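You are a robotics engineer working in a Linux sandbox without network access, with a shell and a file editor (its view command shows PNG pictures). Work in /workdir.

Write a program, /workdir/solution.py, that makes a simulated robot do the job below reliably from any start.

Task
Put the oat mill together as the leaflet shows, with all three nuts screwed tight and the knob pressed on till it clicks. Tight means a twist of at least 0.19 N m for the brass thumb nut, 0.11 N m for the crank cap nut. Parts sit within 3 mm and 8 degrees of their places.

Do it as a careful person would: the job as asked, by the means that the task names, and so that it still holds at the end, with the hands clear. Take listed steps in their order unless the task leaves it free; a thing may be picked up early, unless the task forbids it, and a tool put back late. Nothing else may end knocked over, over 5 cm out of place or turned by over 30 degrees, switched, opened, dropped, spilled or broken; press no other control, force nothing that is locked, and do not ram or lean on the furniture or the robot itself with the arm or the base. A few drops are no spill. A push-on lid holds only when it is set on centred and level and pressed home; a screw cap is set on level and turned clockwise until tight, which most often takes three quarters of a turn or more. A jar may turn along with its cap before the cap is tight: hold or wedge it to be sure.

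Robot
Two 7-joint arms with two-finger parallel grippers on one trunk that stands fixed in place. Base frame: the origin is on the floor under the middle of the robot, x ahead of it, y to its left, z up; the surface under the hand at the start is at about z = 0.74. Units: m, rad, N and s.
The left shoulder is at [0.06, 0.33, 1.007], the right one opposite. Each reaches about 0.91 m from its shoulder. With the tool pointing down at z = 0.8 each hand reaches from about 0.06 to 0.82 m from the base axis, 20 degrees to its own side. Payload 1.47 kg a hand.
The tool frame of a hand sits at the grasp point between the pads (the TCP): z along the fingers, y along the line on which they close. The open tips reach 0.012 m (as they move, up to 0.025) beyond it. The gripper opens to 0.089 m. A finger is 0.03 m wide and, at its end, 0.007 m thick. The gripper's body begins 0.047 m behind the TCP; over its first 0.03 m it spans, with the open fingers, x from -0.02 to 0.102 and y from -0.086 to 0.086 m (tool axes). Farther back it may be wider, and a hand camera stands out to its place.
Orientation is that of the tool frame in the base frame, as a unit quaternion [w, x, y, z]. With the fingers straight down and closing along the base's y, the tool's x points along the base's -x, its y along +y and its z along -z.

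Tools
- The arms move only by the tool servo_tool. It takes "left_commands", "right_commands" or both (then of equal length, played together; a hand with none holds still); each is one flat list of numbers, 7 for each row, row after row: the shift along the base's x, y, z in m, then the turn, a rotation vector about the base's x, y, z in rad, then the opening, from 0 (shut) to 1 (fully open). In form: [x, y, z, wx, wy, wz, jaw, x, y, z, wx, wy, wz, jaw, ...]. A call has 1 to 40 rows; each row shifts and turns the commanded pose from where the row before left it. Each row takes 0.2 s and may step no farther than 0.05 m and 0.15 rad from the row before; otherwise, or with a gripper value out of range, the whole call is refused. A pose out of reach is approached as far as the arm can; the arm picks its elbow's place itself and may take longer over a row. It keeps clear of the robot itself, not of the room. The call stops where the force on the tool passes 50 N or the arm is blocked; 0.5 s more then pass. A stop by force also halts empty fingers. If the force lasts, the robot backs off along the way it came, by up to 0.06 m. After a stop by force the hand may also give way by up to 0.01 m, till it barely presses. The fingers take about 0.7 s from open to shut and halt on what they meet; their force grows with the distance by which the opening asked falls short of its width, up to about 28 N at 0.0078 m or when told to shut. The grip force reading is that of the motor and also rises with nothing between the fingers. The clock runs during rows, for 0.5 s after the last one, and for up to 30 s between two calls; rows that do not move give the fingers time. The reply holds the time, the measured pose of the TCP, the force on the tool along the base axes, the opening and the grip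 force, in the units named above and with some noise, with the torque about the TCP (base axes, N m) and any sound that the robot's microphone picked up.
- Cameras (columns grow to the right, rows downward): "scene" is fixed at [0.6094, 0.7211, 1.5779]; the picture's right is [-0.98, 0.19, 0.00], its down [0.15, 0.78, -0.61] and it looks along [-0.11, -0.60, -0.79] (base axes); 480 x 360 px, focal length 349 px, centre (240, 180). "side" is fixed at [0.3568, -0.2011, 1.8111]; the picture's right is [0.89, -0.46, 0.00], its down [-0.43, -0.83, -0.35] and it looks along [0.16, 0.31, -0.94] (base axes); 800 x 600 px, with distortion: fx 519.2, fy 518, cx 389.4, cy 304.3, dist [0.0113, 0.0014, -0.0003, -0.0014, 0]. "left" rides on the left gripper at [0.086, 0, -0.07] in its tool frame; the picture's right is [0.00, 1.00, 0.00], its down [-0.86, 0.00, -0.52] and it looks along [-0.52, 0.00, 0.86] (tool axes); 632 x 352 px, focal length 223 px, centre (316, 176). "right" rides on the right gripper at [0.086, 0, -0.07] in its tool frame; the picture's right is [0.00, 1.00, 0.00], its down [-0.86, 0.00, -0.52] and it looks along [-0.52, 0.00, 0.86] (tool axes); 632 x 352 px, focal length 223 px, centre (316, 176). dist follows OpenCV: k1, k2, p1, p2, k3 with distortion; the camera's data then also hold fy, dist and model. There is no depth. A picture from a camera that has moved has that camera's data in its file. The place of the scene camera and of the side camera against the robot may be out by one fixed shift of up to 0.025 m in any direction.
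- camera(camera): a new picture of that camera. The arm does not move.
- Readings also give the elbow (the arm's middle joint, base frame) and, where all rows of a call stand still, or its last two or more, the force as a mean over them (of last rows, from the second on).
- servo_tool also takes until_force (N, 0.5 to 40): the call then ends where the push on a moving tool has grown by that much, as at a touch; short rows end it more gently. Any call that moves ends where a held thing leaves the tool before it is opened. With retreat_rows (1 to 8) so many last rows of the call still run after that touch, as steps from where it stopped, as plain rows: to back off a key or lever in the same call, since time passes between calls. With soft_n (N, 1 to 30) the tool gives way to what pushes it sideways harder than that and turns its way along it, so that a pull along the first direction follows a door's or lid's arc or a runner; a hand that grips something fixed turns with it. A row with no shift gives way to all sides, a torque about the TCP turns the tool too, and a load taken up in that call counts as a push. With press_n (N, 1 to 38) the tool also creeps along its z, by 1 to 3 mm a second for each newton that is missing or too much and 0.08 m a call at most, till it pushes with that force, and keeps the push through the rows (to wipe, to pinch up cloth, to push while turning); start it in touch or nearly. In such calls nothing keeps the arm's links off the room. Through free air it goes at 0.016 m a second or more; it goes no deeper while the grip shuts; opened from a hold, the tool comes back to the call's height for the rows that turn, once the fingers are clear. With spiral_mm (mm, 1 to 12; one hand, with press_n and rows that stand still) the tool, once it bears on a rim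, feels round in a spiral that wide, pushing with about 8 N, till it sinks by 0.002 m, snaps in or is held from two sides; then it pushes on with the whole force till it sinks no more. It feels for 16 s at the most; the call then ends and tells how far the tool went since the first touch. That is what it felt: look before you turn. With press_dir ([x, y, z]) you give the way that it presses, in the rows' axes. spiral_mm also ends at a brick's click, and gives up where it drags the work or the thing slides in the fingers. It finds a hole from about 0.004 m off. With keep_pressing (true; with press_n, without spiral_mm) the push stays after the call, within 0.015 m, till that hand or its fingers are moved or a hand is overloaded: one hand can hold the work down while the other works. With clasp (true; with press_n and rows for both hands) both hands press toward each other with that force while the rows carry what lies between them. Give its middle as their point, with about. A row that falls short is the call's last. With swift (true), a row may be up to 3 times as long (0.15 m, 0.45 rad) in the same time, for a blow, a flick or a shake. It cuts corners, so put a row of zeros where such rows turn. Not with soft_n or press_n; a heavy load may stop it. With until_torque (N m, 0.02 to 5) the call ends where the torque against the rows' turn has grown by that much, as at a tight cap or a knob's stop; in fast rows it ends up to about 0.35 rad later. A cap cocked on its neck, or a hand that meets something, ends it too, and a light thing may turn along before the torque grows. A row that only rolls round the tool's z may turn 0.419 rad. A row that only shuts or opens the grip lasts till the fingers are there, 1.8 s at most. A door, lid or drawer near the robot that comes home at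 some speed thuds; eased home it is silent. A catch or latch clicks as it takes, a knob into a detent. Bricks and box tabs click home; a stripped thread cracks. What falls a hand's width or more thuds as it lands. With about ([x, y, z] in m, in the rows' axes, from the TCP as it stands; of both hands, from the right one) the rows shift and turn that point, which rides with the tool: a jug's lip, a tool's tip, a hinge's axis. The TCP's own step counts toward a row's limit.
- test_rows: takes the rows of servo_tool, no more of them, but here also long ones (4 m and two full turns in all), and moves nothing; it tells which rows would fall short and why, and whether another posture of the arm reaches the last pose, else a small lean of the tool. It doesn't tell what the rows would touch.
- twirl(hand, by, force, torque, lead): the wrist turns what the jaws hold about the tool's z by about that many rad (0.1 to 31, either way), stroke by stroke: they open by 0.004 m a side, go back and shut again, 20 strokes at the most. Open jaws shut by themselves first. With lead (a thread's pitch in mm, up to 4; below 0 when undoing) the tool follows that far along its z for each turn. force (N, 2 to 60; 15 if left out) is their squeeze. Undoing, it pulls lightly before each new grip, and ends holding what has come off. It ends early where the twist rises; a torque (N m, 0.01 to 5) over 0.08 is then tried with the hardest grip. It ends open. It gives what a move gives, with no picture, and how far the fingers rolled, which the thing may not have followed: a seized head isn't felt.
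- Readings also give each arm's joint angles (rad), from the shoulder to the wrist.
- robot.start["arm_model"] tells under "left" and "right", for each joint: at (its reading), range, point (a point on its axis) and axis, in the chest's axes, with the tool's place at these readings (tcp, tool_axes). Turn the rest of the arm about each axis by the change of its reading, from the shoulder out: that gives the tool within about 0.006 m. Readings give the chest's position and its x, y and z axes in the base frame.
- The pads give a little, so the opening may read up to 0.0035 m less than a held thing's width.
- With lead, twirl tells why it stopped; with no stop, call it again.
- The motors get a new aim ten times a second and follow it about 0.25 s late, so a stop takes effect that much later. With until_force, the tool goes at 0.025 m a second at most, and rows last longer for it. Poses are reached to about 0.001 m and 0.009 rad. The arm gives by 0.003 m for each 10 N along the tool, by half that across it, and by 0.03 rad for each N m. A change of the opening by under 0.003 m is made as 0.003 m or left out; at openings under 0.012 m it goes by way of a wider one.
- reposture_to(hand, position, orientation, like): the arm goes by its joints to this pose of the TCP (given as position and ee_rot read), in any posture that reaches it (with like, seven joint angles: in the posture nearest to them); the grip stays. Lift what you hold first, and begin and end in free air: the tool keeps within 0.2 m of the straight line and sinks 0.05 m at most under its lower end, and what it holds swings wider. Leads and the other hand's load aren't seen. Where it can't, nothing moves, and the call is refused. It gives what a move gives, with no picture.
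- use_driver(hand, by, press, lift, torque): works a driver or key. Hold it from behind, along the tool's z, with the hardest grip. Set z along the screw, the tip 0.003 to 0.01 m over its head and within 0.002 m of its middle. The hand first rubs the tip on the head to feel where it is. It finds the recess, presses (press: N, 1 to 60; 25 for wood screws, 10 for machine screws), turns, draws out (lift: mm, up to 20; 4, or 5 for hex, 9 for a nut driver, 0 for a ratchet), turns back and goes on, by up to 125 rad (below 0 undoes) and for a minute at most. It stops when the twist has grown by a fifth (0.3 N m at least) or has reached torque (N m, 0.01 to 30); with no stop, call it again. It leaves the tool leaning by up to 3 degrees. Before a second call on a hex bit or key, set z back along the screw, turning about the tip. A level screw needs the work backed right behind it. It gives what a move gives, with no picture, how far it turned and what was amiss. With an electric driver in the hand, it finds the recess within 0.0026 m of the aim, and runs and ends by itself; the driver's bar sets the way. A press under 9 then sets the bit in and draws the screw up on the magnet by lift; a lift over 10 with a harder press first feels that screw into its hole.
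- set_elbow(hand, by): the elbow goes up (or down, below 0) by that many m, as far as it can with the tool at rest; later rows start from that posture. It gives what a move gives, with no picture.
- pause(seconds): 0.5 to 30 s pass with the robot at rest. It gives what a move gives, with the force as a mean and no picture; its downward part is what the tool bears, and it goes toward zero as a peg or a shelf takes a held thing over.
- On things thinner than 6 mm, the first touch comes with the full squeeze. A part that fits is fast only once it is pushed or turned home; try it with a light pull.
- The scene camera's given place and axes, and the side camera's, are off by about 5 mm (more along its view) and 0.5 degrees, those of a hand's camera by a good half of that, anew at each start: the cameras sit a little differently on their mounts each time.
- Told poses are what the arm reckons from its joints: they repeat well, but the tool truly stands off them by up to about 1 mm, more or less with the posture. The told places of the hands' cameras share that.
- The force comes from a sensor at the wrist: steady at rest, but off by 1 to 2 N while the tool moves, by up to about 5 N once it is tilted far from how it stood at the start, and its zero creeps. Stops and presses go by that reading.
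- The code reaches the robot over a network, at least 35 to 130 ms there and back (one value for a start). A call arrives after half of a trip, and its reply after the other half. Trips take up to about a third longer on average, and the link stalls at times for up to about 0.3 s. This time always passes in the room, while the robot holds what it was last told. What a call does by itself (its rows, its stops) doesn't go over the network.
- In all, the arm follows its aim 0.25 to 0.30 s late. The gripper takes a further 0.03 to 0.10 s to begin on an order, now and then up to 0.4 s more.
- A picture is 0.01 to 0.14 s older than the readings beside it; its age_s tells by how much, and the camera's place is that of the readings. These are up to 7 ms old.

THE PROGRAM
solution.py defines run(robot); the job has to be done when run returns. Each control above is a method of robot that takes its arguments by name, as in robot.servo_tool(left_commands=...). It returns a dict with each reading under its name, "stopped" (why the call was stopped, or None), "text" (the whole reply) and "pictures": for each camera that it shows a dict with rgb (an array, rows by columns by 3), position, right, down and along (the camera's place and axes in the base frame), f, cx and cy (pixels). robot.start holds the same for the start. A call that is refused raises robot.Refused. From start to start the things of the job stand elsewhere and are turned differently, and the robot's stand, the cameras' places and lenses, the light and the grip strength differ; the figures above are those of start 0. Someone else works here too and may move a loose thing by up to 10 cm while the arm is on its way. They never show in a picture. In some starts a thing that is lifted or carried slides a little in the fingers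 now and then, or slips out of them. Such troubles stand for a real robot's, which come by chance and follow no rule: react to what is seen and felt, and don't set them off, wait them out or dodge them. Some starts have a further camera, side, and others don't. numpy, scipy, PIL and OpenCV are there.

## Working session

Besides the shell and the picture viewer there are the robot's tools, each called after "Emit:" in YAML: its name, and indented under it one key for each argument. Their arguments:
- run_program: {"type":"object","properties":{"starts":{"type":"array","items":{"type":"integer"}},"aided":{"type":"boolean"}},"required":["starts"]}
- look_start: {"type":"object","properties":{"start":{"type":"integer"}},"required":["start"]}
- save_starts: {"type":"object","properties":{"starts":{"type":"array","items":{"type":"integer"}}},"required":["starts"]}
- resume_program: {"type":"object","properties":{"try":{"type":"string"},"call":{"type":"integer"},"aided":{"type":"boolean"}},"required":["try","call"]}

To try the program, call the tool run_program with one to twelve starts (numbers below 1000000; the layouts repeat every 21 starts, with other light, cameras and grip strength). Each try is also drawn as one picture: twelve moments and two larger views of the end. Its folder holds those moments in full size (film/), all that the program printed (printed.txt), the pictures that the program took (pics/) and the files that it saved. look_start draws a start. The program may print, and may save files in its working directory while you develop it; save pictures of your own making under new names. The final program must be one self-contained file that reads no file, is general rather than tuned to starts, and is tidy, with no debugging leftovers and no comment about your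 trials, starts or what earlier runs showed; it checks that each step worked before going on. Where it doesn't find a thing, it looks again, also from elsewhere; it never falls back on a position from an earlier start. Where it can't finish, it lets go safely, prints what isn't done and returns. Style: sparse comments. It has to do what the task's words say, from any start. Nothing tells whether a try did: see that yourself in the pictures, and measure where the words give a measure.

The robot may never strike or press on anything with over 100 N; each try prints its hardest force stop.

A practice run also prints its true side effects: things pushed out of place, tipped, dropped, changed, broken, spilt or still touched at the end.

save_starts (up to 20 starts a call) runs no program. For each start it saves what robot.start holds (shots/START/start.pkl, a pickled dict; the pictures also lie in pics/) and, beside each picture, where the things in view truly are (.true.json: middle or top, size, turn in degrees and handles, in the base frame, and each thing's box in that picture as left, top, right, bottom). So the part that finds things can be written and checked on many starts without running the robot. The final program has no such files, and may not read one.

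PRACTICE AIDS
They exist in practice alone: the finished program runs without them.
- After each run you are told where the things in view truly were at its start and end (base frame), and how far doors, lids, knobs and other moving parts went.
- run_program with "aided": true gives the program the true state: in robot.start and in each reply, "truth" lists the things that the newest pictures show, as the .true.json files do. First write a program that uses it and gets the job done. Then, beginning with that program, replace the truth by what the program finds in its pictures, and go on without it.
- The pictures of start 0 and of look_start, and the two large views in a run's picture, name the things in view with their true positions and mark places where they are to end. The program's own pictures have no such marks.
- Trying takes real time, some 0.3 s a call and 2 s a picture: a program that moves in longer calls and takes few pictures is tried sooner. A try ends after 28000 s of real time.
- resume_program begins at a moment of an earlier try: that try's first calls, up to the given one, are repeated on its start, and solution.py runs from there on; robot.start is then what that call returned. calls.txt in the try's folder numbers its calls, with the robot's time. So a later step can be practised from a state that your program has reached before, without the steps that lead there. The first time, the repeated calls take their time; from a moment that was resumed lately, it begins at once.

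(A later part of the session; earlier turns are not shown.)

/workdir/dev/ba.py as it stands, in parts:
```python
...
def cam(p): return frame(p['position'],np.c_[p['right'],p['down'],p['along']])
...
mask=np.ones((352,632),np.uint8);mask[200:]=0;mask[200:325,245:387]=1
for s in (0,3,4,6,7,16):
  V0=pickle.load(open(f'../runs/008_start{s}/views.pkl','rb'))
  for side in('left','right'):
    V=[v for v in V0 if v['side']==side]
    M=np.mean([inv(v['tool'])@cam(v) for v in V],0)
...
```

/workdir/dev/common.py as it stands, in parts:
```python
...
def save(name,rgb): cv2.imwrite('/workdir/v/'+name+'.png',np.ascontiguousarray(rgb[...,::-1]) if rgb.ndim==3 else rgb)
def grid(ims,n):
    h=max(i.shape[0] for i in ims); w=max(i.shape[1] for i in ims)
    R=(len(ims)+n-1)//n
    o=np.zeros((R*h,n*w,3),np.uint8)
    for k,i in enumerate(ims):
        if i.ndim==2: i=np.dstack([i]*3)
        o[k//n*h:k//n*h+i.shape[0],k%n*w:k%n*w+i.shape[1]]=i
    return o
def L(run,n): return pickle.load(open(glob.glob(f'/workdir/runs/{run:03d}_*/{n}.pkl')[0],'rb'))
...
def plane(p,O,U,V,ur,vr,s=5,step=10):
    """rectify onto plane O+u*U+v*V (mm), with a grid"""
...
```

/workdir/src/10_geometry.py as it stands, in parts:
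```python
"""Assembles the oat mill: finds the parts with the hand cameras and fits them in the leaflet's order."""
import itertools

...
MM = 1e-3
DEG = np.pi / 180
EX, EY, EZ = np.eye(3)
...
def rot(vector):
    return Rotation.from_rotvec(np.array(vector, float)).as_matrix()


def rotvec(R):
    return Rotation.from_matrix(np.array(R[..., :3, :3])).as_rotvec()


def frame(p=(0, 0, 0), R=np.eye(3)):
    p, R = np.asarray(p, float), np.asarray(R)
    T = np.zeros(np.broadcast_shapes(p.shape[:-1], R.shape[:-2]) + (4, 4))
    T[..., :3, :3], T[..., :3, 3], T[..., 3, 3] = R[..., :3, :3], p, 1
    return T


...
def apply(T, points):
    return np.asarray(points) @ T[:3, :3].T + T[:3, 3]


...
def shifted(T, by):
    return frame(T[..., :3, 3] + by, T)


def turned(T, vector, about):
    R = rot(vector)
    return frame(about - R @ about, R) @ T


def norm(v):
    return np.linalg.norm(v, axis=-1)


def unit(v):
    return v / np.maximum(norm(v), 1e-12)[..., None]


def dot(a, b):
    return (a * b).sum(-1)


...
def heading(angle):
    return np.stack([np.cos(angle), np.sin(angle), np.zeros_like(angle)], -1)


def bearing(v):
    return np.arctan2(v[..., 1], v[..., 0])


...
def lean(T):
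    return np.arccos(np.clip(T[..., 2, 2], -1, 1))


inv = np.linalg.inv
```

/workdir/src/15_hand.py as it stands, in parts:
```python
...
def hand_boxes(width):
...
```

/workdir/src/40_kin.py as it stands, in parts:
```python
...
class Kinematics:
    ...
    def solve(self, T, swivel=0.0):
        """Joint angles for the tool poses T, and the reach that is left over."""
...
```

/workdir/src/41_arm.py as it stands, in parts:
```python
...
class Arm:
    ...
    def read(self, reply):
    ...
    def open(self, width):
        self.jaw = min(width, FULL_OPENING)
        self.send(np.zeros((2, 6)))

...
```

Emit:
run_program:
  starts: [21]
  aided: true

```text
start 21: the program ran to its end; ended at 729 s after 414 calls; force stops 0; side effects: none; picture: runs/009_start21/film.png
truly, at the start (base frame, m): flour cup middle [0.434, 0.244, 0.767], turned 93.0 degrees; flour sieve middle [0.481, 0.445, 0.758], turned 94.0 degrees; spacer post middle [0.393, 0.132, 0.768], turned 20.0 degrees; spacer post middle [0.723, 0.483, 0.768], turned 167.0 degrees; spacer post middle [0.682, 0.35, 0.777], turned -90.0 degrees; spacer post middle [0.729, 0.1, 0.777], turned 131.0 degrees; burr deck middle [0.477, 0.034, 0.759], turned -149.0 degrees; mill axle middle [0.682, -0.075, 0.806], turned -90.0 degrees; cone burr middle [0.723, -0.264, 0.763], turned -174.0 degrees; ring burr middle [0.512, 0.24, 0.76], turned 28.0 degrees; mill hopper middle [0.556, 0.467, 0.767], turned -4.0 degrees; mill bridge middle [0.414, -0.131, 0.752], turned 98.0 degrees; mill crank middle [0.484, -0.219, 0.761], turned -90.0 degrees; brass thumb nut middle [0.482, 0.177, 0.757], turned 74.0 degrees; brass thumb nut middle [0.733, -0.145, 0.757], turned -73.0 degrees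; crank cap nut middle [0.592, -0.215, 0.758], turned -90.0 degrees
truly, at the end (base frame, m): flour cup middle [0.434, 0.244, 0.767], turned 93.0 degrees; flour sieve middle [0.481, 0.445, 0.758], turned 94.0 degrees; spacer post middle [0.393, 0.132, 0.768], turned 20.0 degrees; spacer post middle [0.723, 0.483, 0.768], turned 167.0 degrees; spacer post middle [0.682, 0.35, 0.777], turned -90.0 degrees; spacer post middle [0.729, 0.1, 0.777], turned 131.0 degrees; burr deck middle [0.477, 0.034, 0.759], turned -149.0 degrees; mill axle middle [0.682, -0.075, 0.806], turned -90.0 degrees; cone burr middle [0.723, -0.264, 0.763], turned -174.0 degrees; ring burr middle [0.512, 0.24, 0.76], turned 28.0 degrees; mill hopper middle [0.556, 0.467, 0.767], turned -4.0 degrees; mill bridge middle [0.414, -0.131, 0.752], turned 98.0 degrees; mill crank middle [0.484, -0.219, 0.761], turned -90.0 degrees; brass thumb nut middle [0.482, 0.177, 0.757], turned 74.0 degrees; brass thumb nut middle [0.733, -0.145, 0.757], turned -73.0 degrees; crank cap nut middle [0.592, -0.215, 0.758], turned -90.0 degrees
```

```bash
cd /workdir/dev; tail -6 /tmp/top.txt; cat ../runs/009*/log.txt; python3 -c "
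from common import *
V=L(9,'views')
print([(i,v['tag']) for i,v in enumerate(V) if v['tag']!=V[i-1]['tag']])"
```

```text
  PID USER      PR  NI    VIRT    RES    SHR S  %CPU  %MEM     TIME+ COMMAND
   15 root      20   0       0      0      0 I   5.0   0.0   0:00.20 rcu_preem+
    1 root      10 -10   66384  14240  10136 S   0.0   0.3   0:06.17 process_a+
    2 root      20   0       0      0      0 S   0.0   0.0   0:00.00 kthreadd
    3 root      20   0       0      0      0 S   0.0   0.0   0:00.00 pool_work+
    4 root       0 -20       0      0      0 I   0.0   0.0   0:00.00 kworker/R+
knob stopped in row 3 (right hand): the arm was blocked; the commanded pose is now the measured one
[(0, 'calib'), (12, 'flour cup/side'), (14, 'flour cup/obl'), (17, 'flour cup/top'), (18, 'flour sieve/side'), (20, 'flour sieve/obl'), (23, 'flour sieve/top'), (24, 'spacer post/side'), (26, 'spacer post/obl'), (29, 'spacer post/top'), (30, 'ring burr/side'), (32, 'ring burr/obl'), (35, 'ring burr/top'), (36, 'mill hopper/side'), (38, 'mill hopper/obl'), (41, 'mill hopper/top'), (42, 'brass thumb nut/obl'), (45, 'brass thumb nut/top'), (46, 'jaw'), (53, 'calib'), (63, 'burr deck/side'), (65, 'burr deck/obl'), (68, 'burr deck/top'), (69, 'mill axle/side'), (71, 'mill axle/obl'), (74, 'mill axle/top'), (75, 'cone burr/side'), (77, 'cone burr/obl'), (80, 'cone burr/top'), (81, 'mill bridge/side'), (83, 'mill bridge/obl'), (86, 'mill bridge/top'), (87, 'mill crank/side'), (89, 'mill crank/obl'), (92, 'mill crank/top'), (93, 'brass thumb nut/side'), (95, 'brass thumb nut/top'), (96, 'crank cap nut/side'), (98, 'crank cap nut/obl'), (101, 'crank cap nut/top'), (102, 'knob/side'), (104, 'knob/obl'), (107, 'knob/top'), (108, 'jaw')]
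```

```bash
cd /workdir/dev; sed -e "s/for s in (0,3,4,6,7,16):/OUT={}\nfor s in (21,):/; s/008_start/009_start/; s/if v\['side'\]==side\]/if v['side']==side and v['tag']!='jaw']/" ba.py > ba2.py; cat >> ba2.py <<'E'
    for v in V0:
        if v['side']==side:
            T=cam(v)@frame(r.x[:3]*MM,rot(r.x[3:]*DEG)); v['told']=cam(v); v['position'],v['right'],v['down'],v['along']=T[:3,3],T[:3,0],T[:3,1],T[:3,2]
    print('calib only',least_squares(res,x,loss='cauchy',f_scale=.2,args=(ok&(I.max(1)<10),)).x.round(2))
pickle.dump(V0,open('/workdir/runs/009_start21/cal.pkl','wb'))
E
python3 ba2.py; python3 -c "
from common import *
V=L(9,'cal')
C={12:(.434,.244,.749),18:(.481,.445,.749),30:(.512,.24,.749),31:(.512,.24,.749),36:(.556,.467,.745),37:(.556,.467,.745),75:(.723,-.264,.749),93:(.733,-.145,.749),96:(.592,-.215,.749),63:(.477,.034,.749),35:0,34:0}
ims=[]
for i,c in C.items():
    p=V[i]
    if not c: ims.append(plane(p,(.512,.24,.771),(.883,.469,0),(.469,-.883,0),(-35,35),(-30,30),6,5));continue
    d=np.array(c)-p['position'];u=np.cross(d,[0,0,1]);u/=np.linalg.norm(u)
    ims.append(plane(p,c,u,(0,0,-1),(-35,35),(-50,10),6,5))
save('a',grid(ims,4))"
```

```text
21 left [ 86.2  -0.2 -70.6] -0.5174 2459 0.36 [-1.14 -2.14 -4.06 -0.11  0.14 -0.24] [0.08 0.11 0.13 0.02 0.01 0.02] [-0.19  0.17  0.3   0.05]
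calib only [ -1.07 -10.5  -28.32  -0.07   0.1   -0.23]
21 right [ 86.2   0.  -70.3] -0.5169 4438 0.28 [ 0.44 -0.3  -5.15  0.37 -0.11 -0.14] [0.04 0.07 0.08 0.01 0.01 0.01] [-0.06  0.29  0.08 -0.  ]
calib only [  0.54  -8.69 -29.48   0.37  -0.09  -0.17]
```

View /workdir/v/a.png

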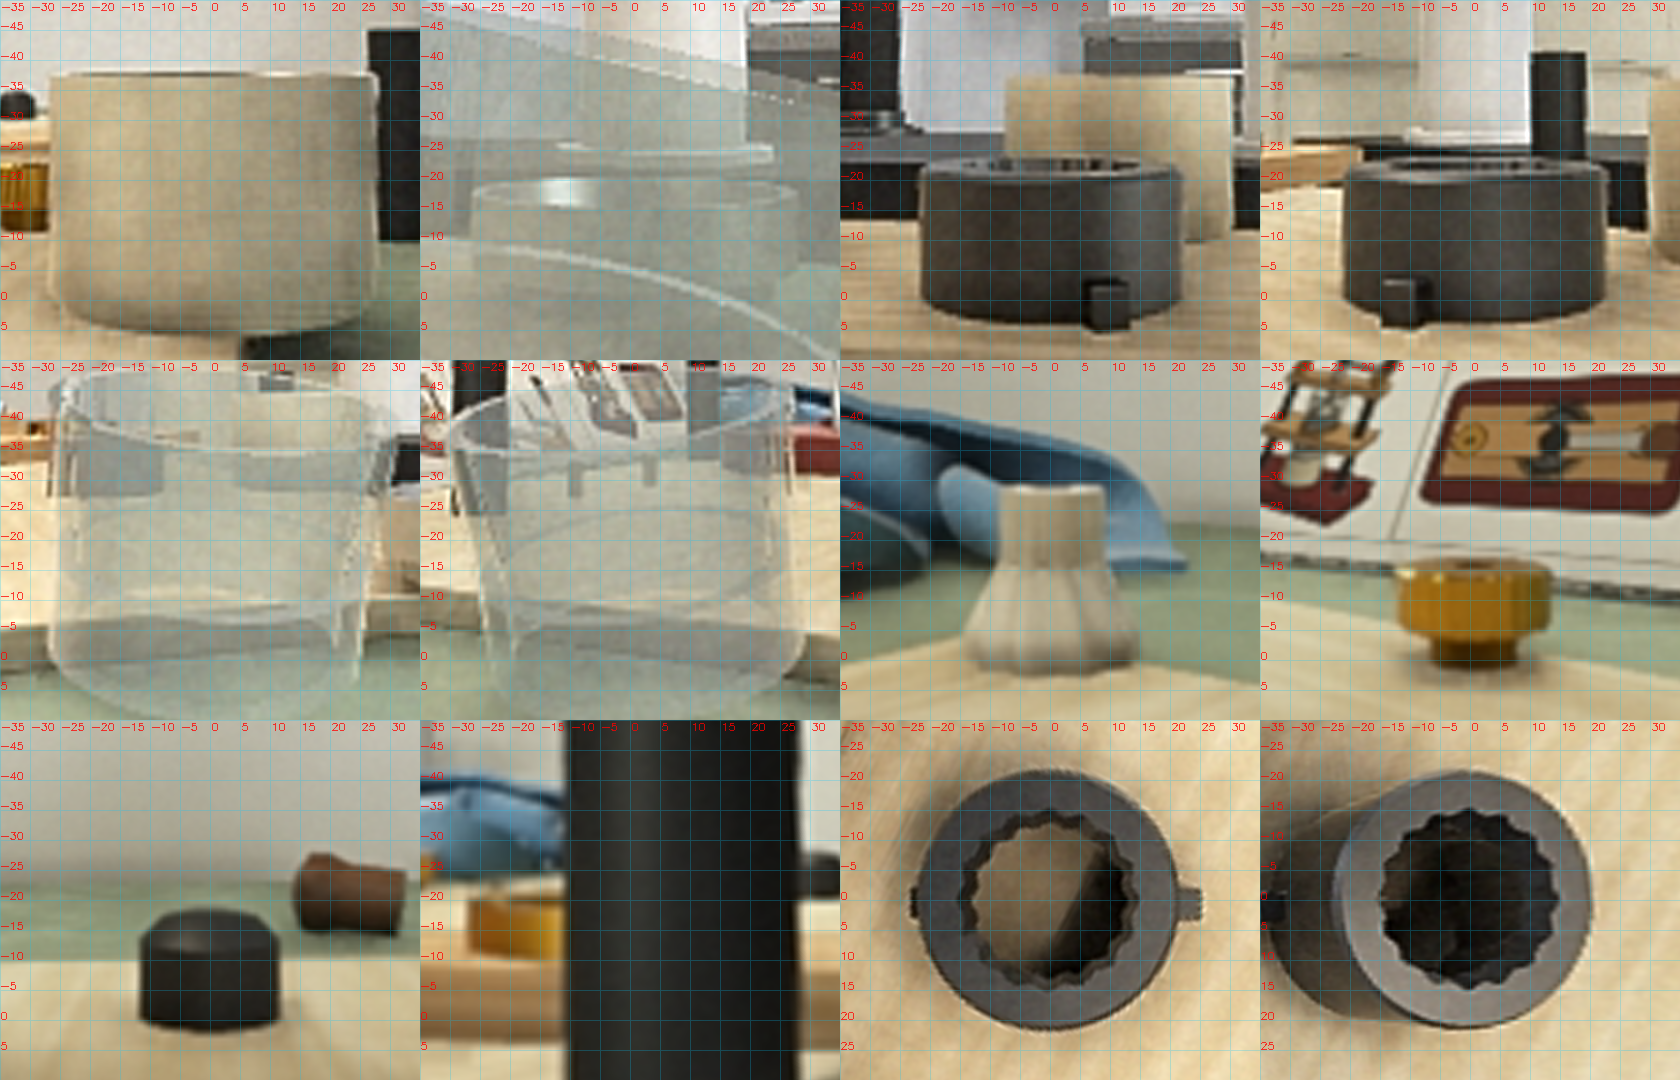

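```bash
cd /workdir/dev; python3 -c "
from common import *
V=L(9,'cal')
def sv(i,c,ur=(-35,35),vr=(-50,10),s=6):
    p=V[i];d=np.array(c)-p['position'];u=np.cross(d,[0,0,1]);u/=np.linalg.norm(u)
    return plane(p,c,u,(0,0,-1),ur,vr,s,5)
h=lambda a:np.array([np.cos(np.radians(a)),np.sin(np.radians(a)),0])
r1=np.hstack([sv(19,(.481,.445,.749)),sv(64,(.477,.034,.749)),plane(V[68],(.477,.034,.769),h(31),h(-59),(-35,35),(-30,30),6,5),plane(V[107],(.541,-.361,.752),h(0),h(-90),(-35,35),(-30,30),6,5)])
r2=np.hstack([plane(V[87],(.484,-.219,.749),h(-90),(0,0,-1),(-55,55),(-35,10),6,5),plane(V[92],(.484,-.219,.766),(0,-.97,-.242),h(180),(-55,55),(-22,23),6,5),plane(V[80],(.723,-.264,.777),h(6),h(-84),(-20,20),(-15,15),9,5)])
r3=np.hstack([plane(V[68],(.477,.034,.763),h(31),h(-59),(-105,105),(-35,35),4,10),plane(V[86],(.414,-.131,.758),h(98),np.array([.99,.139,0])*.97+[0,0,.242],(-105,105),(-35,35),4,10)])
save('a',np.vstack([r1,r2,r3]))
m=(.632,.09,.767)
save('b',np.hstack([sv(69,(.682,-.075,.749),(-15,15),(-120,10),5),sv(70,(.682,-.075,.749),(-15,15),(-120,10),5),plane(V[2],m,h(0),h(-90),(-55,55),(-108,109),3,10)[:650],plane(V[108],(.632,.09,.749),h(-90),(0,0,-1),(-100,100),(-197,20),3,10)[:650],plane(V[59],(.632,.09,.749),h(-90),(0,0,-1),(-100,100),(-197,20),3,10)[:650]]))
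"
```

```text
(no output)
```

View /workdir/v/a.png

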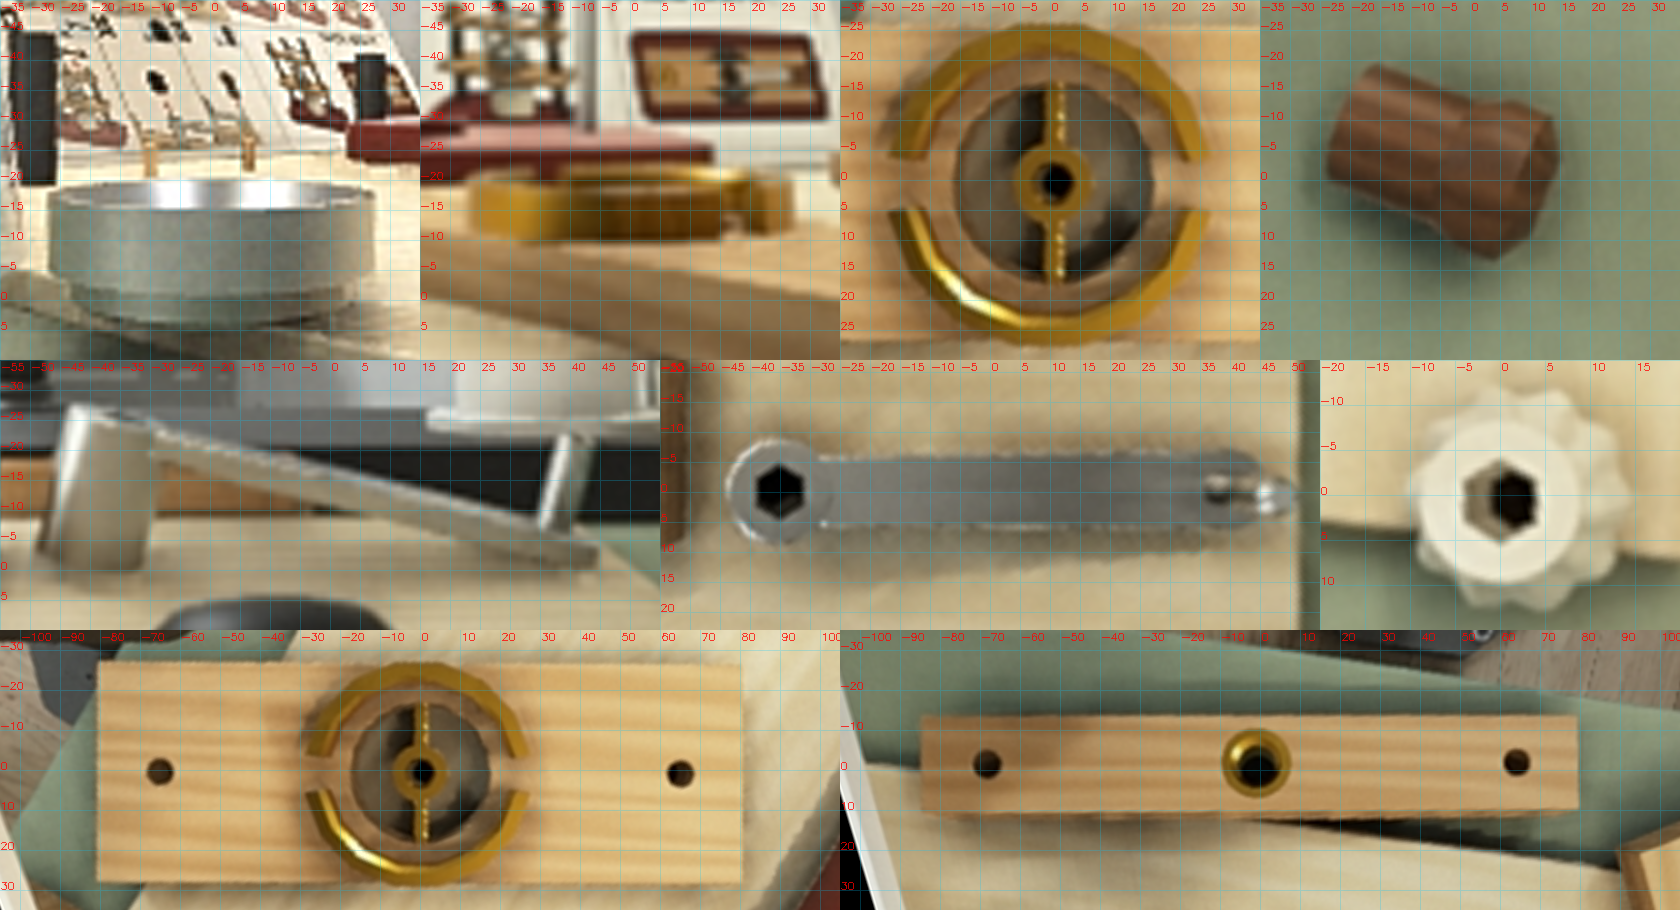

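View /workdir/v/b.png

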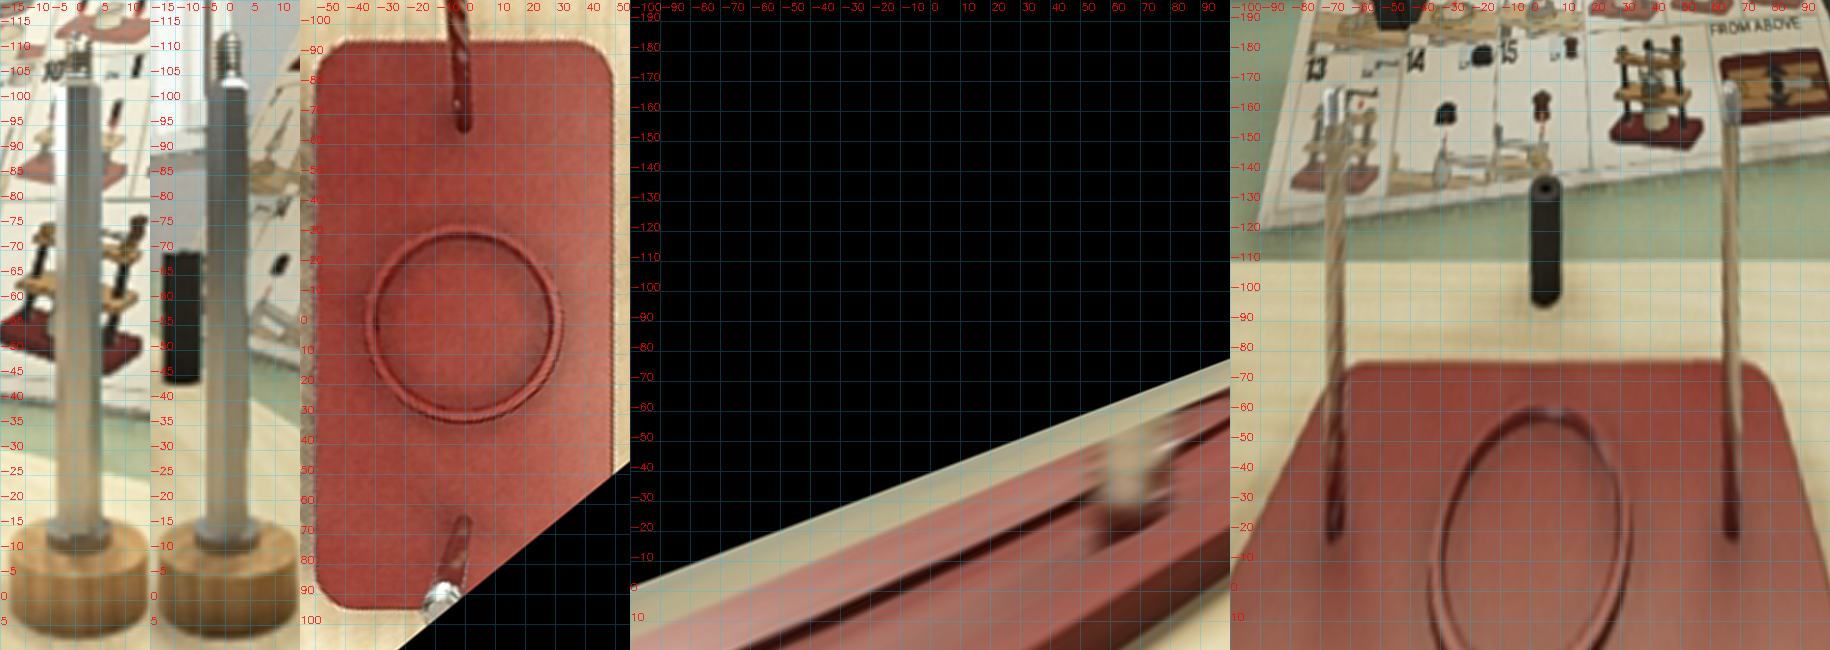

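```bash
cd /workdir; cat > src/20_shapes.py <<'E'


# Shapes; their measures are given in millimetres

class Outline:
    """A closed polygon, listed counter-clockwise."""

    def __init__(self, corners):
        self.corners = np.array(corners, float)
        self.sides = np.roll(self.corners, -1, 0) - self.corners
        self.sharp = dot(unit(self.sides), unit(np.roll(self.sides, 1, 0))) < np.cos(32 * DEG)
        self.origin = self.corners.min(0) - 1
        cells = np.int32(np.round((self.corners - self.origin) * 10))
        self.raster = cv2.fillPoly(np.zeros(cells.max(0) + 10, np.uint8), [cells[:, ::-1].copy()], 1) > 0

    def holds(self, a, b):
        return self.raster[tuple(np.clip(np.int32((v - o) * 10 + 0.5), 0, n - 1)
                                 for v, o, n in zip((a, b), self.origin, self.raster.shape))]

    def walk(self, step):
        lengths = norm(self.sides)
        at = spread(0, lengths.sum(), step)
        side = np.searchsorted(np.cumsum(lengths), at)
        share = 1 - (np.cumsum(lengths)[side] - at) / lengths[side]
        return self.corners[side] + share[:, None] * self.sides[side], unit(self.sides[side])


def spread(low, high, step):
    count = max(1, round((high - low) / step))
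    return low + (np.arange(count) + 0.5) * (high - low) / count


class Lathe:
    """A solid of revolution about a vertical axis through (x, 0)."""

    def __init__(self, profile, x=0.0, cut=False):
        self.profile, self.x, self.cut = Outline(profile), x, cut

    def holds(self, x, y, z):
        return self.profile.holds(np.hypot(x - self.x, y), z)

    def creases(self, step):
        for r, z in self.profile.corners[self.profile.sharp & (self.profile.corners[:, 0] > 0)]:
            angle = spread(0, 2 * np.pi, min(step / r, 0.6))
            yield np.c_[r * heading(angle) + [self.x, 0, z], heading(angle + np.pi / 2)]

    def flanks(self, step):
        at, along = self.profile.walk(step)
        outward = (along[:, 1] > 0.2) & (not self.cut)
        return np.c_[np.full(len(at), self.x) * MM, at * MM, along][outward]


class Prism:
    def __init__(self, outline, low, high, cut=False):
        self.outline, self.low, self.high, self.cut = Outline(outline), low, high, cut

    def holds(self, x, y, z):
        return self.outline.holds(x, y) & (z >= self.low - 0.01) & (z <= self.high + 0.01)

    def creases(self, step):
        at, along = self.outline.walk(step)
        for z in (self.low, self.high):
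            yield np.c_[at, np.full(len(at), z), along, np.zeros(len(at))]
        for x, y in self.outline.corners[self.outline.sharp]:
            yield np.array([[x, y, z, 0, 0, 1] for z in spread(self.low, self.high, step)])

    def flanks(self, step):
        return np.zeros((0, 5))


def tube(inner, outer, low, high, **options):
    return Lathe([(inner, low), (outer, low), (outer, high), (inner, high)], **options)


def block(x0, x1, half, low, high, **options):
    return Prism([(x0, -half), (x1, -half), (x1, half), (x0, half)], low, high, **options)


def rounded(x0, x1, half, radius, low, high):
    y = half - radius
    centres = [(x1 - radius, y), (x0 + radius, y), (x0 + radius, -y), (x1 - radius, -y)]
    arcs = [centre + radius * heading((k + np.linspace(0, 1, 7)) * np.pi / 2)[:, :2] for k, centre in enumerate(centres)]
    return Prism(np.concatenate(arcs), low, high)


def hexagon(across_flats, low, high, **options):
    return Prism(across_flats / 3 ** 0.5 * heading(np.arange(30, 360, 60) * DEG)[:, :2], low, high, **options)


class Shape:
    """A part: its edges to match against pictures and its bulk for hiding and clearance."""

    def __init__(self, name, pieces, colour=None, period=0, step=1.5):
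        self.name, self.pieces, self.colour, self.period, self.step = name, pieces, colour, period * DEG, step * MM
        creases = np.concatenate([edge for piece in pieces for edge in piece.creases(step)])
        around = np.array([self.holds(*(creases[:, :3] + d).T) for d in itertools.product((-0.3, 0.3), repeat=3)])
        creases = creases[around.any(0) & ~around.all(0)]
        self.creases, self.tangents = creases[:, :3] * MM, creases[:, 3:]
        self.flanks = np.concatenate([piece.flanks(step) for piece in pieces])
        self.box = np.array([self.creases.min(0), self.creases.max(0)])
        self.centre, self.height = self.box.mean(0), self.box[1, 2]
        self.radius = norm(self.creases - self.centre).max()
        self.cell = self.step / 3
        self.origin = self.box[0] - 2 * self.cell
        axes = [np.arange(low, high + 3 * self.cell, self.cell) for low, high in zip(self.origin, self.box[1])]
        solid = self.holds(*[axis / MM for axis in np.ix_(*axes)])
        self.core = ndimage.minimum_filter(solid, 2, origin=-1)
        skin = np.argwhere(solid & ~ndimage.binary_erosion(solid)) * self.cell + self.origin
        self.skin = np.r_[thin_out(self.creases, 2 * MM), thin_out(skin, 4 * MM)]
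        self.bulk = thin_out(np.argwhere(ndimage.binary_erosion(solid)) * self.cell + self.origin, self.radius / 4)

    def holds(self, x, y, z):
        inside = False
        for piece in self.pieces:
            inside = inside & ~piece.holds(x, y, z) if piece.cut else inside | piece.holds(x, y, z)
        return inside

    def hides(self, points, eye):
        rays = unit(eye - points)
        near, far = ray_spans(points, rays, self.box[None])
        near, far = np.maximum(near[:, 0], 1.5 * self.cell), far[:, 0]
        hidden = far > near
        if hidden.any():
            depth = near[hidden, None] + np.arange(0, (far - near).max(), 2 * self.cell)
            cells = np.int32((points[hidden, None] + depth[..., None] * rays[hidden, None] - self.origin) / self.cell)
            index = np.ravel_multi_index(cells.transpose(2, 0, 1), self.core.shape, mode="clip")
            hidden[hidden] = self.core.ravel()[index].any(1)
        return hidden

    def edges(self, eye):
        """Points and tangents of the creases and outlines that are seen from eye."""
        x, r, z, dr, dz = self.flanks.T
        cosine = (r + dr / dz * (eye[2] - z)) / np.hypot(eye[0] - x, eye[1])
        x, r, z, dr, dz, cosine = np.tile(np.c_[self.flanks, cosine][abs(cosine) < 1], (2, 1)).T
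        out = heading(np.arctan2(eye[1], eye[0] - x) + np.arccos(cosine) * np.repeat([1, -1], len(x) // 2))
        points = np.r_[self.creases, r[:, None] * out + np.c_[x, 0 * x, z]]
        tangents = np.r_[self.tangents, dr[:, None] * out + dz[:, None] * EZ]
        seen = ~self.hides(points, eye)
        return points[seen], tangents[seen]


def thin_out(points, cell):
    points = points[np.random.default_rng(0).permutation(len(points))]
    keys = np.floor(points / cell) @ [1, 1e4, 1e8]
    return points[np.unique(keys, return_index=True)[1]]


def ray_spans(starts, rays, boxes):
    """Where each ray enters and leaves each box."""
    scale = 1 / np.where(rays == 0, 1e-12, rays)[:, None]
    a, b = (boxes[:, 0] - starts[:, None]) * scale, (boxes[:, 1] - starts[:, None]) * scale
    return np.minimum(a, b).max(2), np.maximum(a, b).min(2)


ROD_X = 66
BASE = Shape("base", [rounded(-95, 95, 50, 12, 0, 18), tube(28.5, 32, 18, 21)]
             + [Lathe([(0, 18), (3, 18), (3, 166.5), (2, 168), (0, 168)], x=x) for x in (-ROD_X, ROD_X)],
             "red", 180, 3)
CUP = Shape("flour cup", [Lathe([(0, 0), (27, 0), (27, 37), (24.5, 37), (24.5, 2), (0, 2)])], "metal", step=2)
SIEVE = Shape("flour sieve", [Lathe([(0, 0), (23.5, 0), (23.5, 5), (27, 5), (27, 18), (24.5, 18), (21.5, 2), (0, 2)])],
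              "metal", step=2)
POST = Shape("spacer post", [tube(3.6, 9, 0, 56)], "dark")
DECK = Shape("burr deck", [tube(23, 27, 12, 20), block(-28, 28, 4.2, 12, 20, cut=True), block(-82, 82, 28, 0, 12),
                           tube(0, 17, 0, 12, cut=True), block(-1.5, 1.5, 17, 8, 12), tube(0, 6.5, 0, 12),
                           tube(0, 3.3, 0, 12, cut=True)]
             + [tube(0, 3.6, 0, 12, x=x, cut=True) for x in (-ROD_X, ROD_X)], "wood", 180, 2)
AXLE = Shape("axle", [tube(0, 3, 0, 11), tube(0, 7, 11, 14), hexagon(8, 14, 103), tube(0, 2.8, 103, 113)], "metal", 60)
CONE = Shape("cone burr", [Lathe([(0, 0), (13.7, 0), (13.7, 2), (9, 15), (9, 28), (0, 28)]), hexagon(8.6, 0, 28, cut=True)],
             "pale", 60, 1)
RING = Shape("ring burr", [block(-27, 27, 3, 0, 6), Lathe([(0, 0), (22, 0), (22, 21), (21, 22), (0, 22)]),
                           tube(0, 14.7, 0, 22, cut=True)], "dark", 180, 1.2)
HOPPER = Shape("hopper", [Lathe([(22.7, 0), (25, 0), (25, 10), (28.5, 42), (26.3, 42), (19, 6), (22.7, 6)])], "glass", step=2)
BRIDGE = Shape("bridge", [block(-82, 82, 12, 0, 12), tube(0, 8.5, 0, 12), tube(0, 5.2, 0, 12, cut=True)]
               + [tube(0, 3.6, 0, 12, x=x, cut=True) for x in (-ROD_X, ROD_X)], "wood", 180, 2)
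NUT = Shape("thumb nut", [Lathe([(3, 0), (7.5, 0), (7.5, 5.5), (12.8, 5.5), (12.8, 16), (3, 16)])], "brass", step=1.2)
PIN_X = 75
CRANK = Shape("crank", [tube(0, 9, 0, 24), rounded(3, 81, 6, 5.9, 20, 24), tube(0, 2.5, 24, 40, x=PIN_X),
                        hexagon(8.6, 0, 24, cut=True)], "metal", 360, 1.2)
CAP = Shape("cap nut", [Lathe([(3, 0), (12, 0), (12, 13), (9, 16.5), (4.5, 17.8), (0.1, 18), (0, 12), (3, 12)])], "dark", step=1.2)
KNOB = Shape("knob", [Lathe([(2.7, 0), (10, 0), (10, 20), (13, 29), (8, 33), (0.1, 34), (0, 16), (2.7, 16)])], "brown", step=1.2)
E
cat > src/30_view.py <<'E'


# Pictures

class Camera:
    """A hand camera: where it is said to sit on the tool, and how it truly sits against that."""

    def __init__(self):
        self.mounts = []
        self.error = np.eye(4)

    @property
    def mount(self):
        T = np.mean(self.mounts[:40], axis=0)
        return frame(T[:3, 3], rot(rotvec(T)))


def told_pose(picture):
    R = np.c_[picture["right"], picture["down"], picture["along"]]
    return frame(picture["position"], rot(rotvec(R)))


def pixels(picture, pose, points):
    local = (points - pose[:3, 3]) @ pose[:3, :3]
    return local[..., :2] * (picture["f"] / np.maximum(local[..., 2:], 1e-3)) + [picture["cx"] - 0.5, picture["cy"] - 0.5]


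def sample(image, at, method=cv2.INTER_LINEAR):
    if at.ndim == 2:
        return sample(image, at[None], method)[0] if len(at) else np.zeros((0,) + image.shape[2:])
    return cv2.remap(image, np.float32(at), None, method)


class View:
    def __init__(self, picture, camera, width):
        self.picture, self.camera, self.width = picture, camera, width
        self.rgb = np.ascontiguousarray(picture["rgb"], np.uint8)
        self.told = told_pose(picture)
        self.tool = self.told @ inv(camera.mount)
        self.hand = hand_boxes(width)[:9] + np.array([[-1, 0, -1], [1, 0, 1]]) * MM

    @property
    def pose(self):
        return self.told @ self.camera.error

    @property
    def eye(self):
        return self.pose[:3, 3]

    @functools.cached_property
    def smooth(self):
        return cv2.GaussianBlur(np.float32(self.rgb), (0, 0), 0.7)

    @functools.cached_property
    def grain(self):
        """Edge direction at each pixel as a doubled angle, near unit length where the edge is clear."""
        gx, gy = (cv2.Scharr(self.smooth, -1, *d, scale=1 / 32) for d in ((1, 0), (0, 1)))
        xx, yy, xy = dot(gx, gx), dot(gy, gy), dot(gx, gy)
        energy = 0.5 * (xx + yy) + 0.5 * cv2.dilate(xx + yy, np.ones((3, 3))) + 20
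        return np.dstack([xx - yy, 2 * xy]) / energy[..., None]

    @functools.cached_property
    def soft_grain(self):
        return cv2.GaussianBlur(self.grain, (0, 0), 1.2)

    def pixels(self, points):
        return pixels(self.picture, self.pose, points)

    def shows(self, points):
        at = self.pixels(points)
        inside = ((at > 3) & (at < np.array(self.rgb.shape[1::-1]) - 4)).all(1)
        to_tool = inv(self.tool)
        local = apply(to_tool, points)
        near, far = ray_spans(local, unit(apply(to_tool, self.eye) - local), self.hand)
        return inside & ~(far > np.maximum(near, 0)).any(1)

    def edges(self, shape, T, others=()):
        """The shape's edges in this picture: points, pixels, normals, and pixel shift per point shift."""
        pose = self.pose
        points, tangents = shape.edges(apply(inv(T), pose[:3, 3]))
        points, tangents = apply(T, points), tangents @ T[:3, :3].T
        seen = self.shows(points)
        for other in others:
            back = inv(other.pose)
            seen &= ~other.shape.hides(apply(back, points), apply(back, pose[:3, 3]))
        across = np.cross(unit(points - pose[:3, 3]), tangents)
        seen &= norm(across) > 0.25
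        points, across = points[seen], across[seen]
        normals = across @ pose[:3, :2]
        depth = (points - pose[:3, 3]) @ pose[:3, 2]
        return points, self.pixels(points), unit(normals), across * (self.picture["f"] / depth / norm(normals))[:, None]

    def offsets(self, at, normals, reach):
        """How far along each normal the likeliest edge in the picture lies, and how clear it is."""
        steps = np.arange(-np.ceil(reach) - 1.5, np.ceil(reach) + 1.6, 0.5)
        line = at[:, None] + steps[:, None] * normals[:, None]
        colours = sample(self.smooth, line, cv2.INTER_CUBIC)
        slope = norm(colours[:, 2:] - colours[:, :-2])
        before, here, after = slope[:, :-2], slope[:, 1:-1], slope[:, 2:]
        clear = dot(sample(self.grain, line[:, 2:-2]), doubled(normals)[:, None]).clip(0) * (here >= before) * (here > after)
        best = np.argmax(clear * here ** 0.3 * np.exp(-(steps[2:-2] / reach) ** 2), axis=1)
        pick = np.arange(len(at)), best
        fine = 0.25 * (after - before)[pick] / np.maximum((2 * here - before - after)[pick], 1e-6)
        return steps[2:-2][best] + fine.clip(-0.25, 0.25), clear[pick] ** 2


def doubled(normals):
    x, y = normals.T
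    return np.c_[x * x - y * y, 2 * x * y]


class Thing:
    def __init__(self, shape, pose):
        self.shape, self.pose = shape, pose

    @property
    def centre(self):
        return apply(self.pose, self.shape.centre)

    @property
    def skin(self):
        return apply(self.pose, self.shape.skin)


def agreement(shape, T, views, others=()):
    """Share of the shape's edges that the pictures bear out."""
    found = []
    for view in views:
        _, at, normals, _ = view.edges(shape, T, others)
        found.append(dot(sample(view.grain, at), doubled(normals)))
    found = np.concatenate(found)
    return found.sum() / (len(found) + 10)


def leeway(shift, turn, axes=np.eye(3)):
    """Stiffness of a pose that is known within shift (mm) and turn (degrees) along the given axes."""
    R = np.kron(np.eye(2), axes[:3, :3])
    return R @ np.diag(np.r_[np.ones(3) * shift * MM, np.ones(3) * turn * DEG] ** -2) @ R.T


def refine(shape, T, views, stiffness=leeway(10, 20), reaches=(4, 3, 2, 1.5, 1, 1), others=(), anchor=None, pivot=None):
    """Slides the pose until the shape's edges lie on those of the pictures."""
    anchor = T if anchor is None else anchor
    pivot = shape.centre if pivot is None else pivot
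    for reach in reaches:
        centre = apply(T, pivot)
        rows = [np.zeros((0, 8))]
        for view in views:
            points, at, normals, gain = view.edges(shape, T, others)
            if len(points):
                rows.append(np.column_stack([gain, np.cross(points - centre, gain), *view.offsets(at, normals, reach)]))
        rows = np.concatenate(rows)
        J, offsets, clear = rows[:, :6], rows[:, 6], rows[:, 7]
        strayed = np.r_[centre - apply(anchor, pivot), rotvec(T @ inv(anchor))]
        step, scale = np.zeros(6), reach
        for _ in range(4):
            weighted = J.T * (clear / reach / (1 + ((offsets - J @ step) / scale) ** 2) ** 2)
            step = np.linalg.solve(weighted @ J + stiffness, weighted @ offsets - stiffness @ strayed)
            scale = max(0.7 * scale, 0.6)
        T = shifted(turned(T, step[3:], centre), step[:3])
    return T
E
sed -i 's/^import itertools/import functools\nimport itertools/' src/10_geometry.py
cat > dev/lib.py <<'E'
from common import *
import time
exec(compile(''.join(open(f).read() for f in sorted(glob.glob('/workdir/src/*.py'))),'solution','exec'))
exec(open('/workdir/dev/draw.py').read())
NAMES={'flour cup':CUP,'flour sieve':SIEVE,'spacer post':POST,'burr deck':DECK,'mill axle':AXLE,'cone burr':CONE,'ring burr':RING,'mill hopper':HOPPER,'mill bridge':BRIDGE,'mill crank':CRANK,'brass thumb nut':NUT,'crank cap nut':CAP,'knob':KNOB}
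def mkviews(V):
    C={h:Camera() for h in('left','right')}
    for v in V: C[v['side']].mounts.append(inv(v['tool'])@told_pose(v))
    out=[]
    for v in V:
        w=View(v,C[v['side']],v['width']);w.tag=v['tag'];w.side=v['side'];out.append(w)
    return out,C
E
cat > dev/draw.py <<'E'
def overlay(view,things,n=300,others=(),half=None,about=None):
    sh,T=things[0]
    X=apply(T,sh.centre) if about is None else about; half=half or sh.radius*1.15
    P=view.pose;a=unit(X-P[:3,3]);r=unit(-P[:3,0]+a*(a@P[:3,0]));d=np.cross(a,r);D=norm(X-P[:3,3])
    g=np.linspace(-half,half,n);U,W=np.meshgrid(g,g)
    im=sample(view.rgb,view.pixels(X+U[...,None]*r+W[...,None]*d),cv2.INTER_CUBIC).copy()
    for k,(sh,T) in enumerate(things):
        q=view.edges(sh,T,others)[0]-P[:3,3]
        for u,v in zip((q@r)/(q@a)*D,(q@d)/(q@a)*D):
            if max(abs(u),abs(v))<half: cv2.circle(im,(int((u/half+1)/2*(n-1)*16),int((v/half+1)/2*(n-1)*16)),9,[(0,255,255),(255,0,255)][min(k,1)],-1,cv2.LINE_AA,4)
    return im
def pp(T): return f'[{T[0,3]*1e3:.1f} {T[1,3]*1e3:.1f} {T[2,3]*1e3:.1f} yaw {bearing(T[:3,0])/DEG:.1f} lean {lean(T)/DEG:.1f}@{bearing(T[:3,2])/DEG:.0f}]'
E
cd dev; cat > f1.py <<'E'
import time;t=time.time()
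from lib import *
print(time.time()-t)
V,C=mkviews(L(9,'views'))
for h,x in(('left',[-1.14,-2.14,-4.06,-0.11,0.14,-0.24]),('right',[0.44,-0.3,-5.15,0.37,-0.11,-0.14])): x=np.array(x);C[h].error=frame(x[:3]*MM,rot(x[3:]*DEG))
ims=[]
def pose(sh,c,yaw,w=(0,0,0)): return frame(c,rot(np.array(w)*DEG)@rot(EZ*yaw*DEG))@frame(-sh.centre)
S=[('flour cup',(.434,.244,.767),0,0),('flour sieve',(.481,.445,.758),0,0),('spacer post',(.393,.132,.768),0,0),('ring burr',(.512,.24,.76),28,0),('mill hopper',(.556,.467,.767),0,(-13,0,0)),('brass thumb nut',(.482,.177,.757),0,0),('burr deck',(.477,.034,.759),31,0),('mill axle',(.682,-.075,.806),-90,0),('cone burr',(.723,-.264,.763),6,0),('mill bridge',(.414,-.131,.752),98,(2,-14,0)),('mill crank',(.484,-.219,.767),-90,(14,0,0)),('crank cap nut',(.592,-.215,.758),0,0),('knob',(.536,-.358,.752),0,(30,88,0)),('calib',(.632,.09,.833),-90,0)]
for n,c,yaw,w in S:
    sh=NAMES.get(n,BASE);vs=[v for v in V if v.tag.split('/')[0]==n and 'side' not in v.tag][:4]
    if sh is BASE: vs=V[53:59]
    T=pose(sh,c,yaw,np.ones(3)*w);t=time.time()
    T=refine(sh,T,vs,reaches=(8,6,4,3,2,1.5,1,1));t=time.time()-t
    sub=[refine(sh,T,[v],leeway((3,3,.01),(.01,.01,5)),(2,1,1)) for v in vs]
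    print(n,pp(T),round(agreement(sh,T,vs),2),round(t,2),' '.join(str(((s-T)[:2,3]*1e3).round(1)) for s in sub))
    ims+=[overlay(v,[(sh,T)],270) for v in (vs[0],vs[-1])]
save('a',grid(ims,7))
E
python3 f1.py
```

```text
0.7815892696380615
flour cup [433.4 244.0 749.4 yaw -0.0 lean 0.2@47] 0.65 0.11 [-0.   0.1] [-0.1  0.1] [0. 0.] [ 0.1 -0.1]
flour sieve [480.4 445.3 749.2 yaw 0.0 lean 0.1@7] 0.59 0.1 [ 0. -0.] [0. 0.] [0.1 0.1] [-0.1 -0. ]
spacer post [392.2 131.6 740.2 yaw -0.0 lean 0.4@41] 0.73 0.08 [ 0.5 -0.1] [-0.1 -0.1] [0.1 0.4] [0.1 0.1]
ring burr [511.2 240.0 749.2 yaw 27.8 lean 0.3@-18] 0.54 0.12 [-0.   0.4] [-0.2  0. ] [ 0.  -0.1] [ 0.4 -0.2]
mill hopper [553.9 461.9 745.8 yaw -0.7 lean 14.3@79] 0.36 0.1 [-0.1  0.7] [-0.2 -0.2] [ 0.1 -0.1] [-0.4  0. ]
brass thumb nut [480.9 176.8 749.1 yaw -0.0 lean 2.1@22] 0.63 0.1 [0.  0.3] [ 0.2 -0. ] [-0.1 -0. ] [-0.  0.]
burr deck [477.2 33.3 748.9 yaw 30.8 lean 0.2@65] 0.53 0.18 [-0.2  0.1] [ 0.  -0.1] [0.4 0.1] [ 0.1 -0. ]
mill axle [682.1 -75.9 749.1 yaw -87.1 lean 0.2@23] 0.53 0.13 [-0.4  0.1] [-0.3  0.5] [0.4 0.7] [-0.3 -0.1]
cone burr [724.0 -265.7 749.2 yaw 6.0 lean 3.0@136] 0.46 0.12 [-0.  -0.1] [-0.1  0.2] [0.6 0.2] [-0.1  0. ]
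mill bridge [415.6 -132.0 746.2 yaw 98.3 lean 14.7@-180] 0.74 0.11 [-0.1  0.4] [ 0.1 -0. ] [0.  0.3] [-0.1 -0.4]
mill crank [484.5 -178.9 750.8 yaw -89.9 lean 13.7@-94] 0.43 0.14 [0.1 0. ] [ 0.2 -0.1] [-0.1  0.1] [-0.1 -0.1]
crank cap nut [592.0 -215.7 749.0 yaw -0.0 lean 0.2@-113] 0.56 0.1 [-0.2  0.2] [ 0.1 -0.1] [0.2 0.1] [-0.1 -0.2]
knob [522.2 -351.5 752.9 yaw 61.3 lean 87.8@-22] 0.46 0.1 [ 0.3 -0. ] [ 0.6 -0.4] [-0.2 -0.4] [-0.1  0.5]
calib [632.0 89.0 748.5 yaw -90.0 lean 0.2@102] 0.59 0.33 [0.2 0.1] [-0.1  0.3] [-0.  -0.2] [-0.1  0.3] [0.3 0.2] [ 0.4 -0.2]
```

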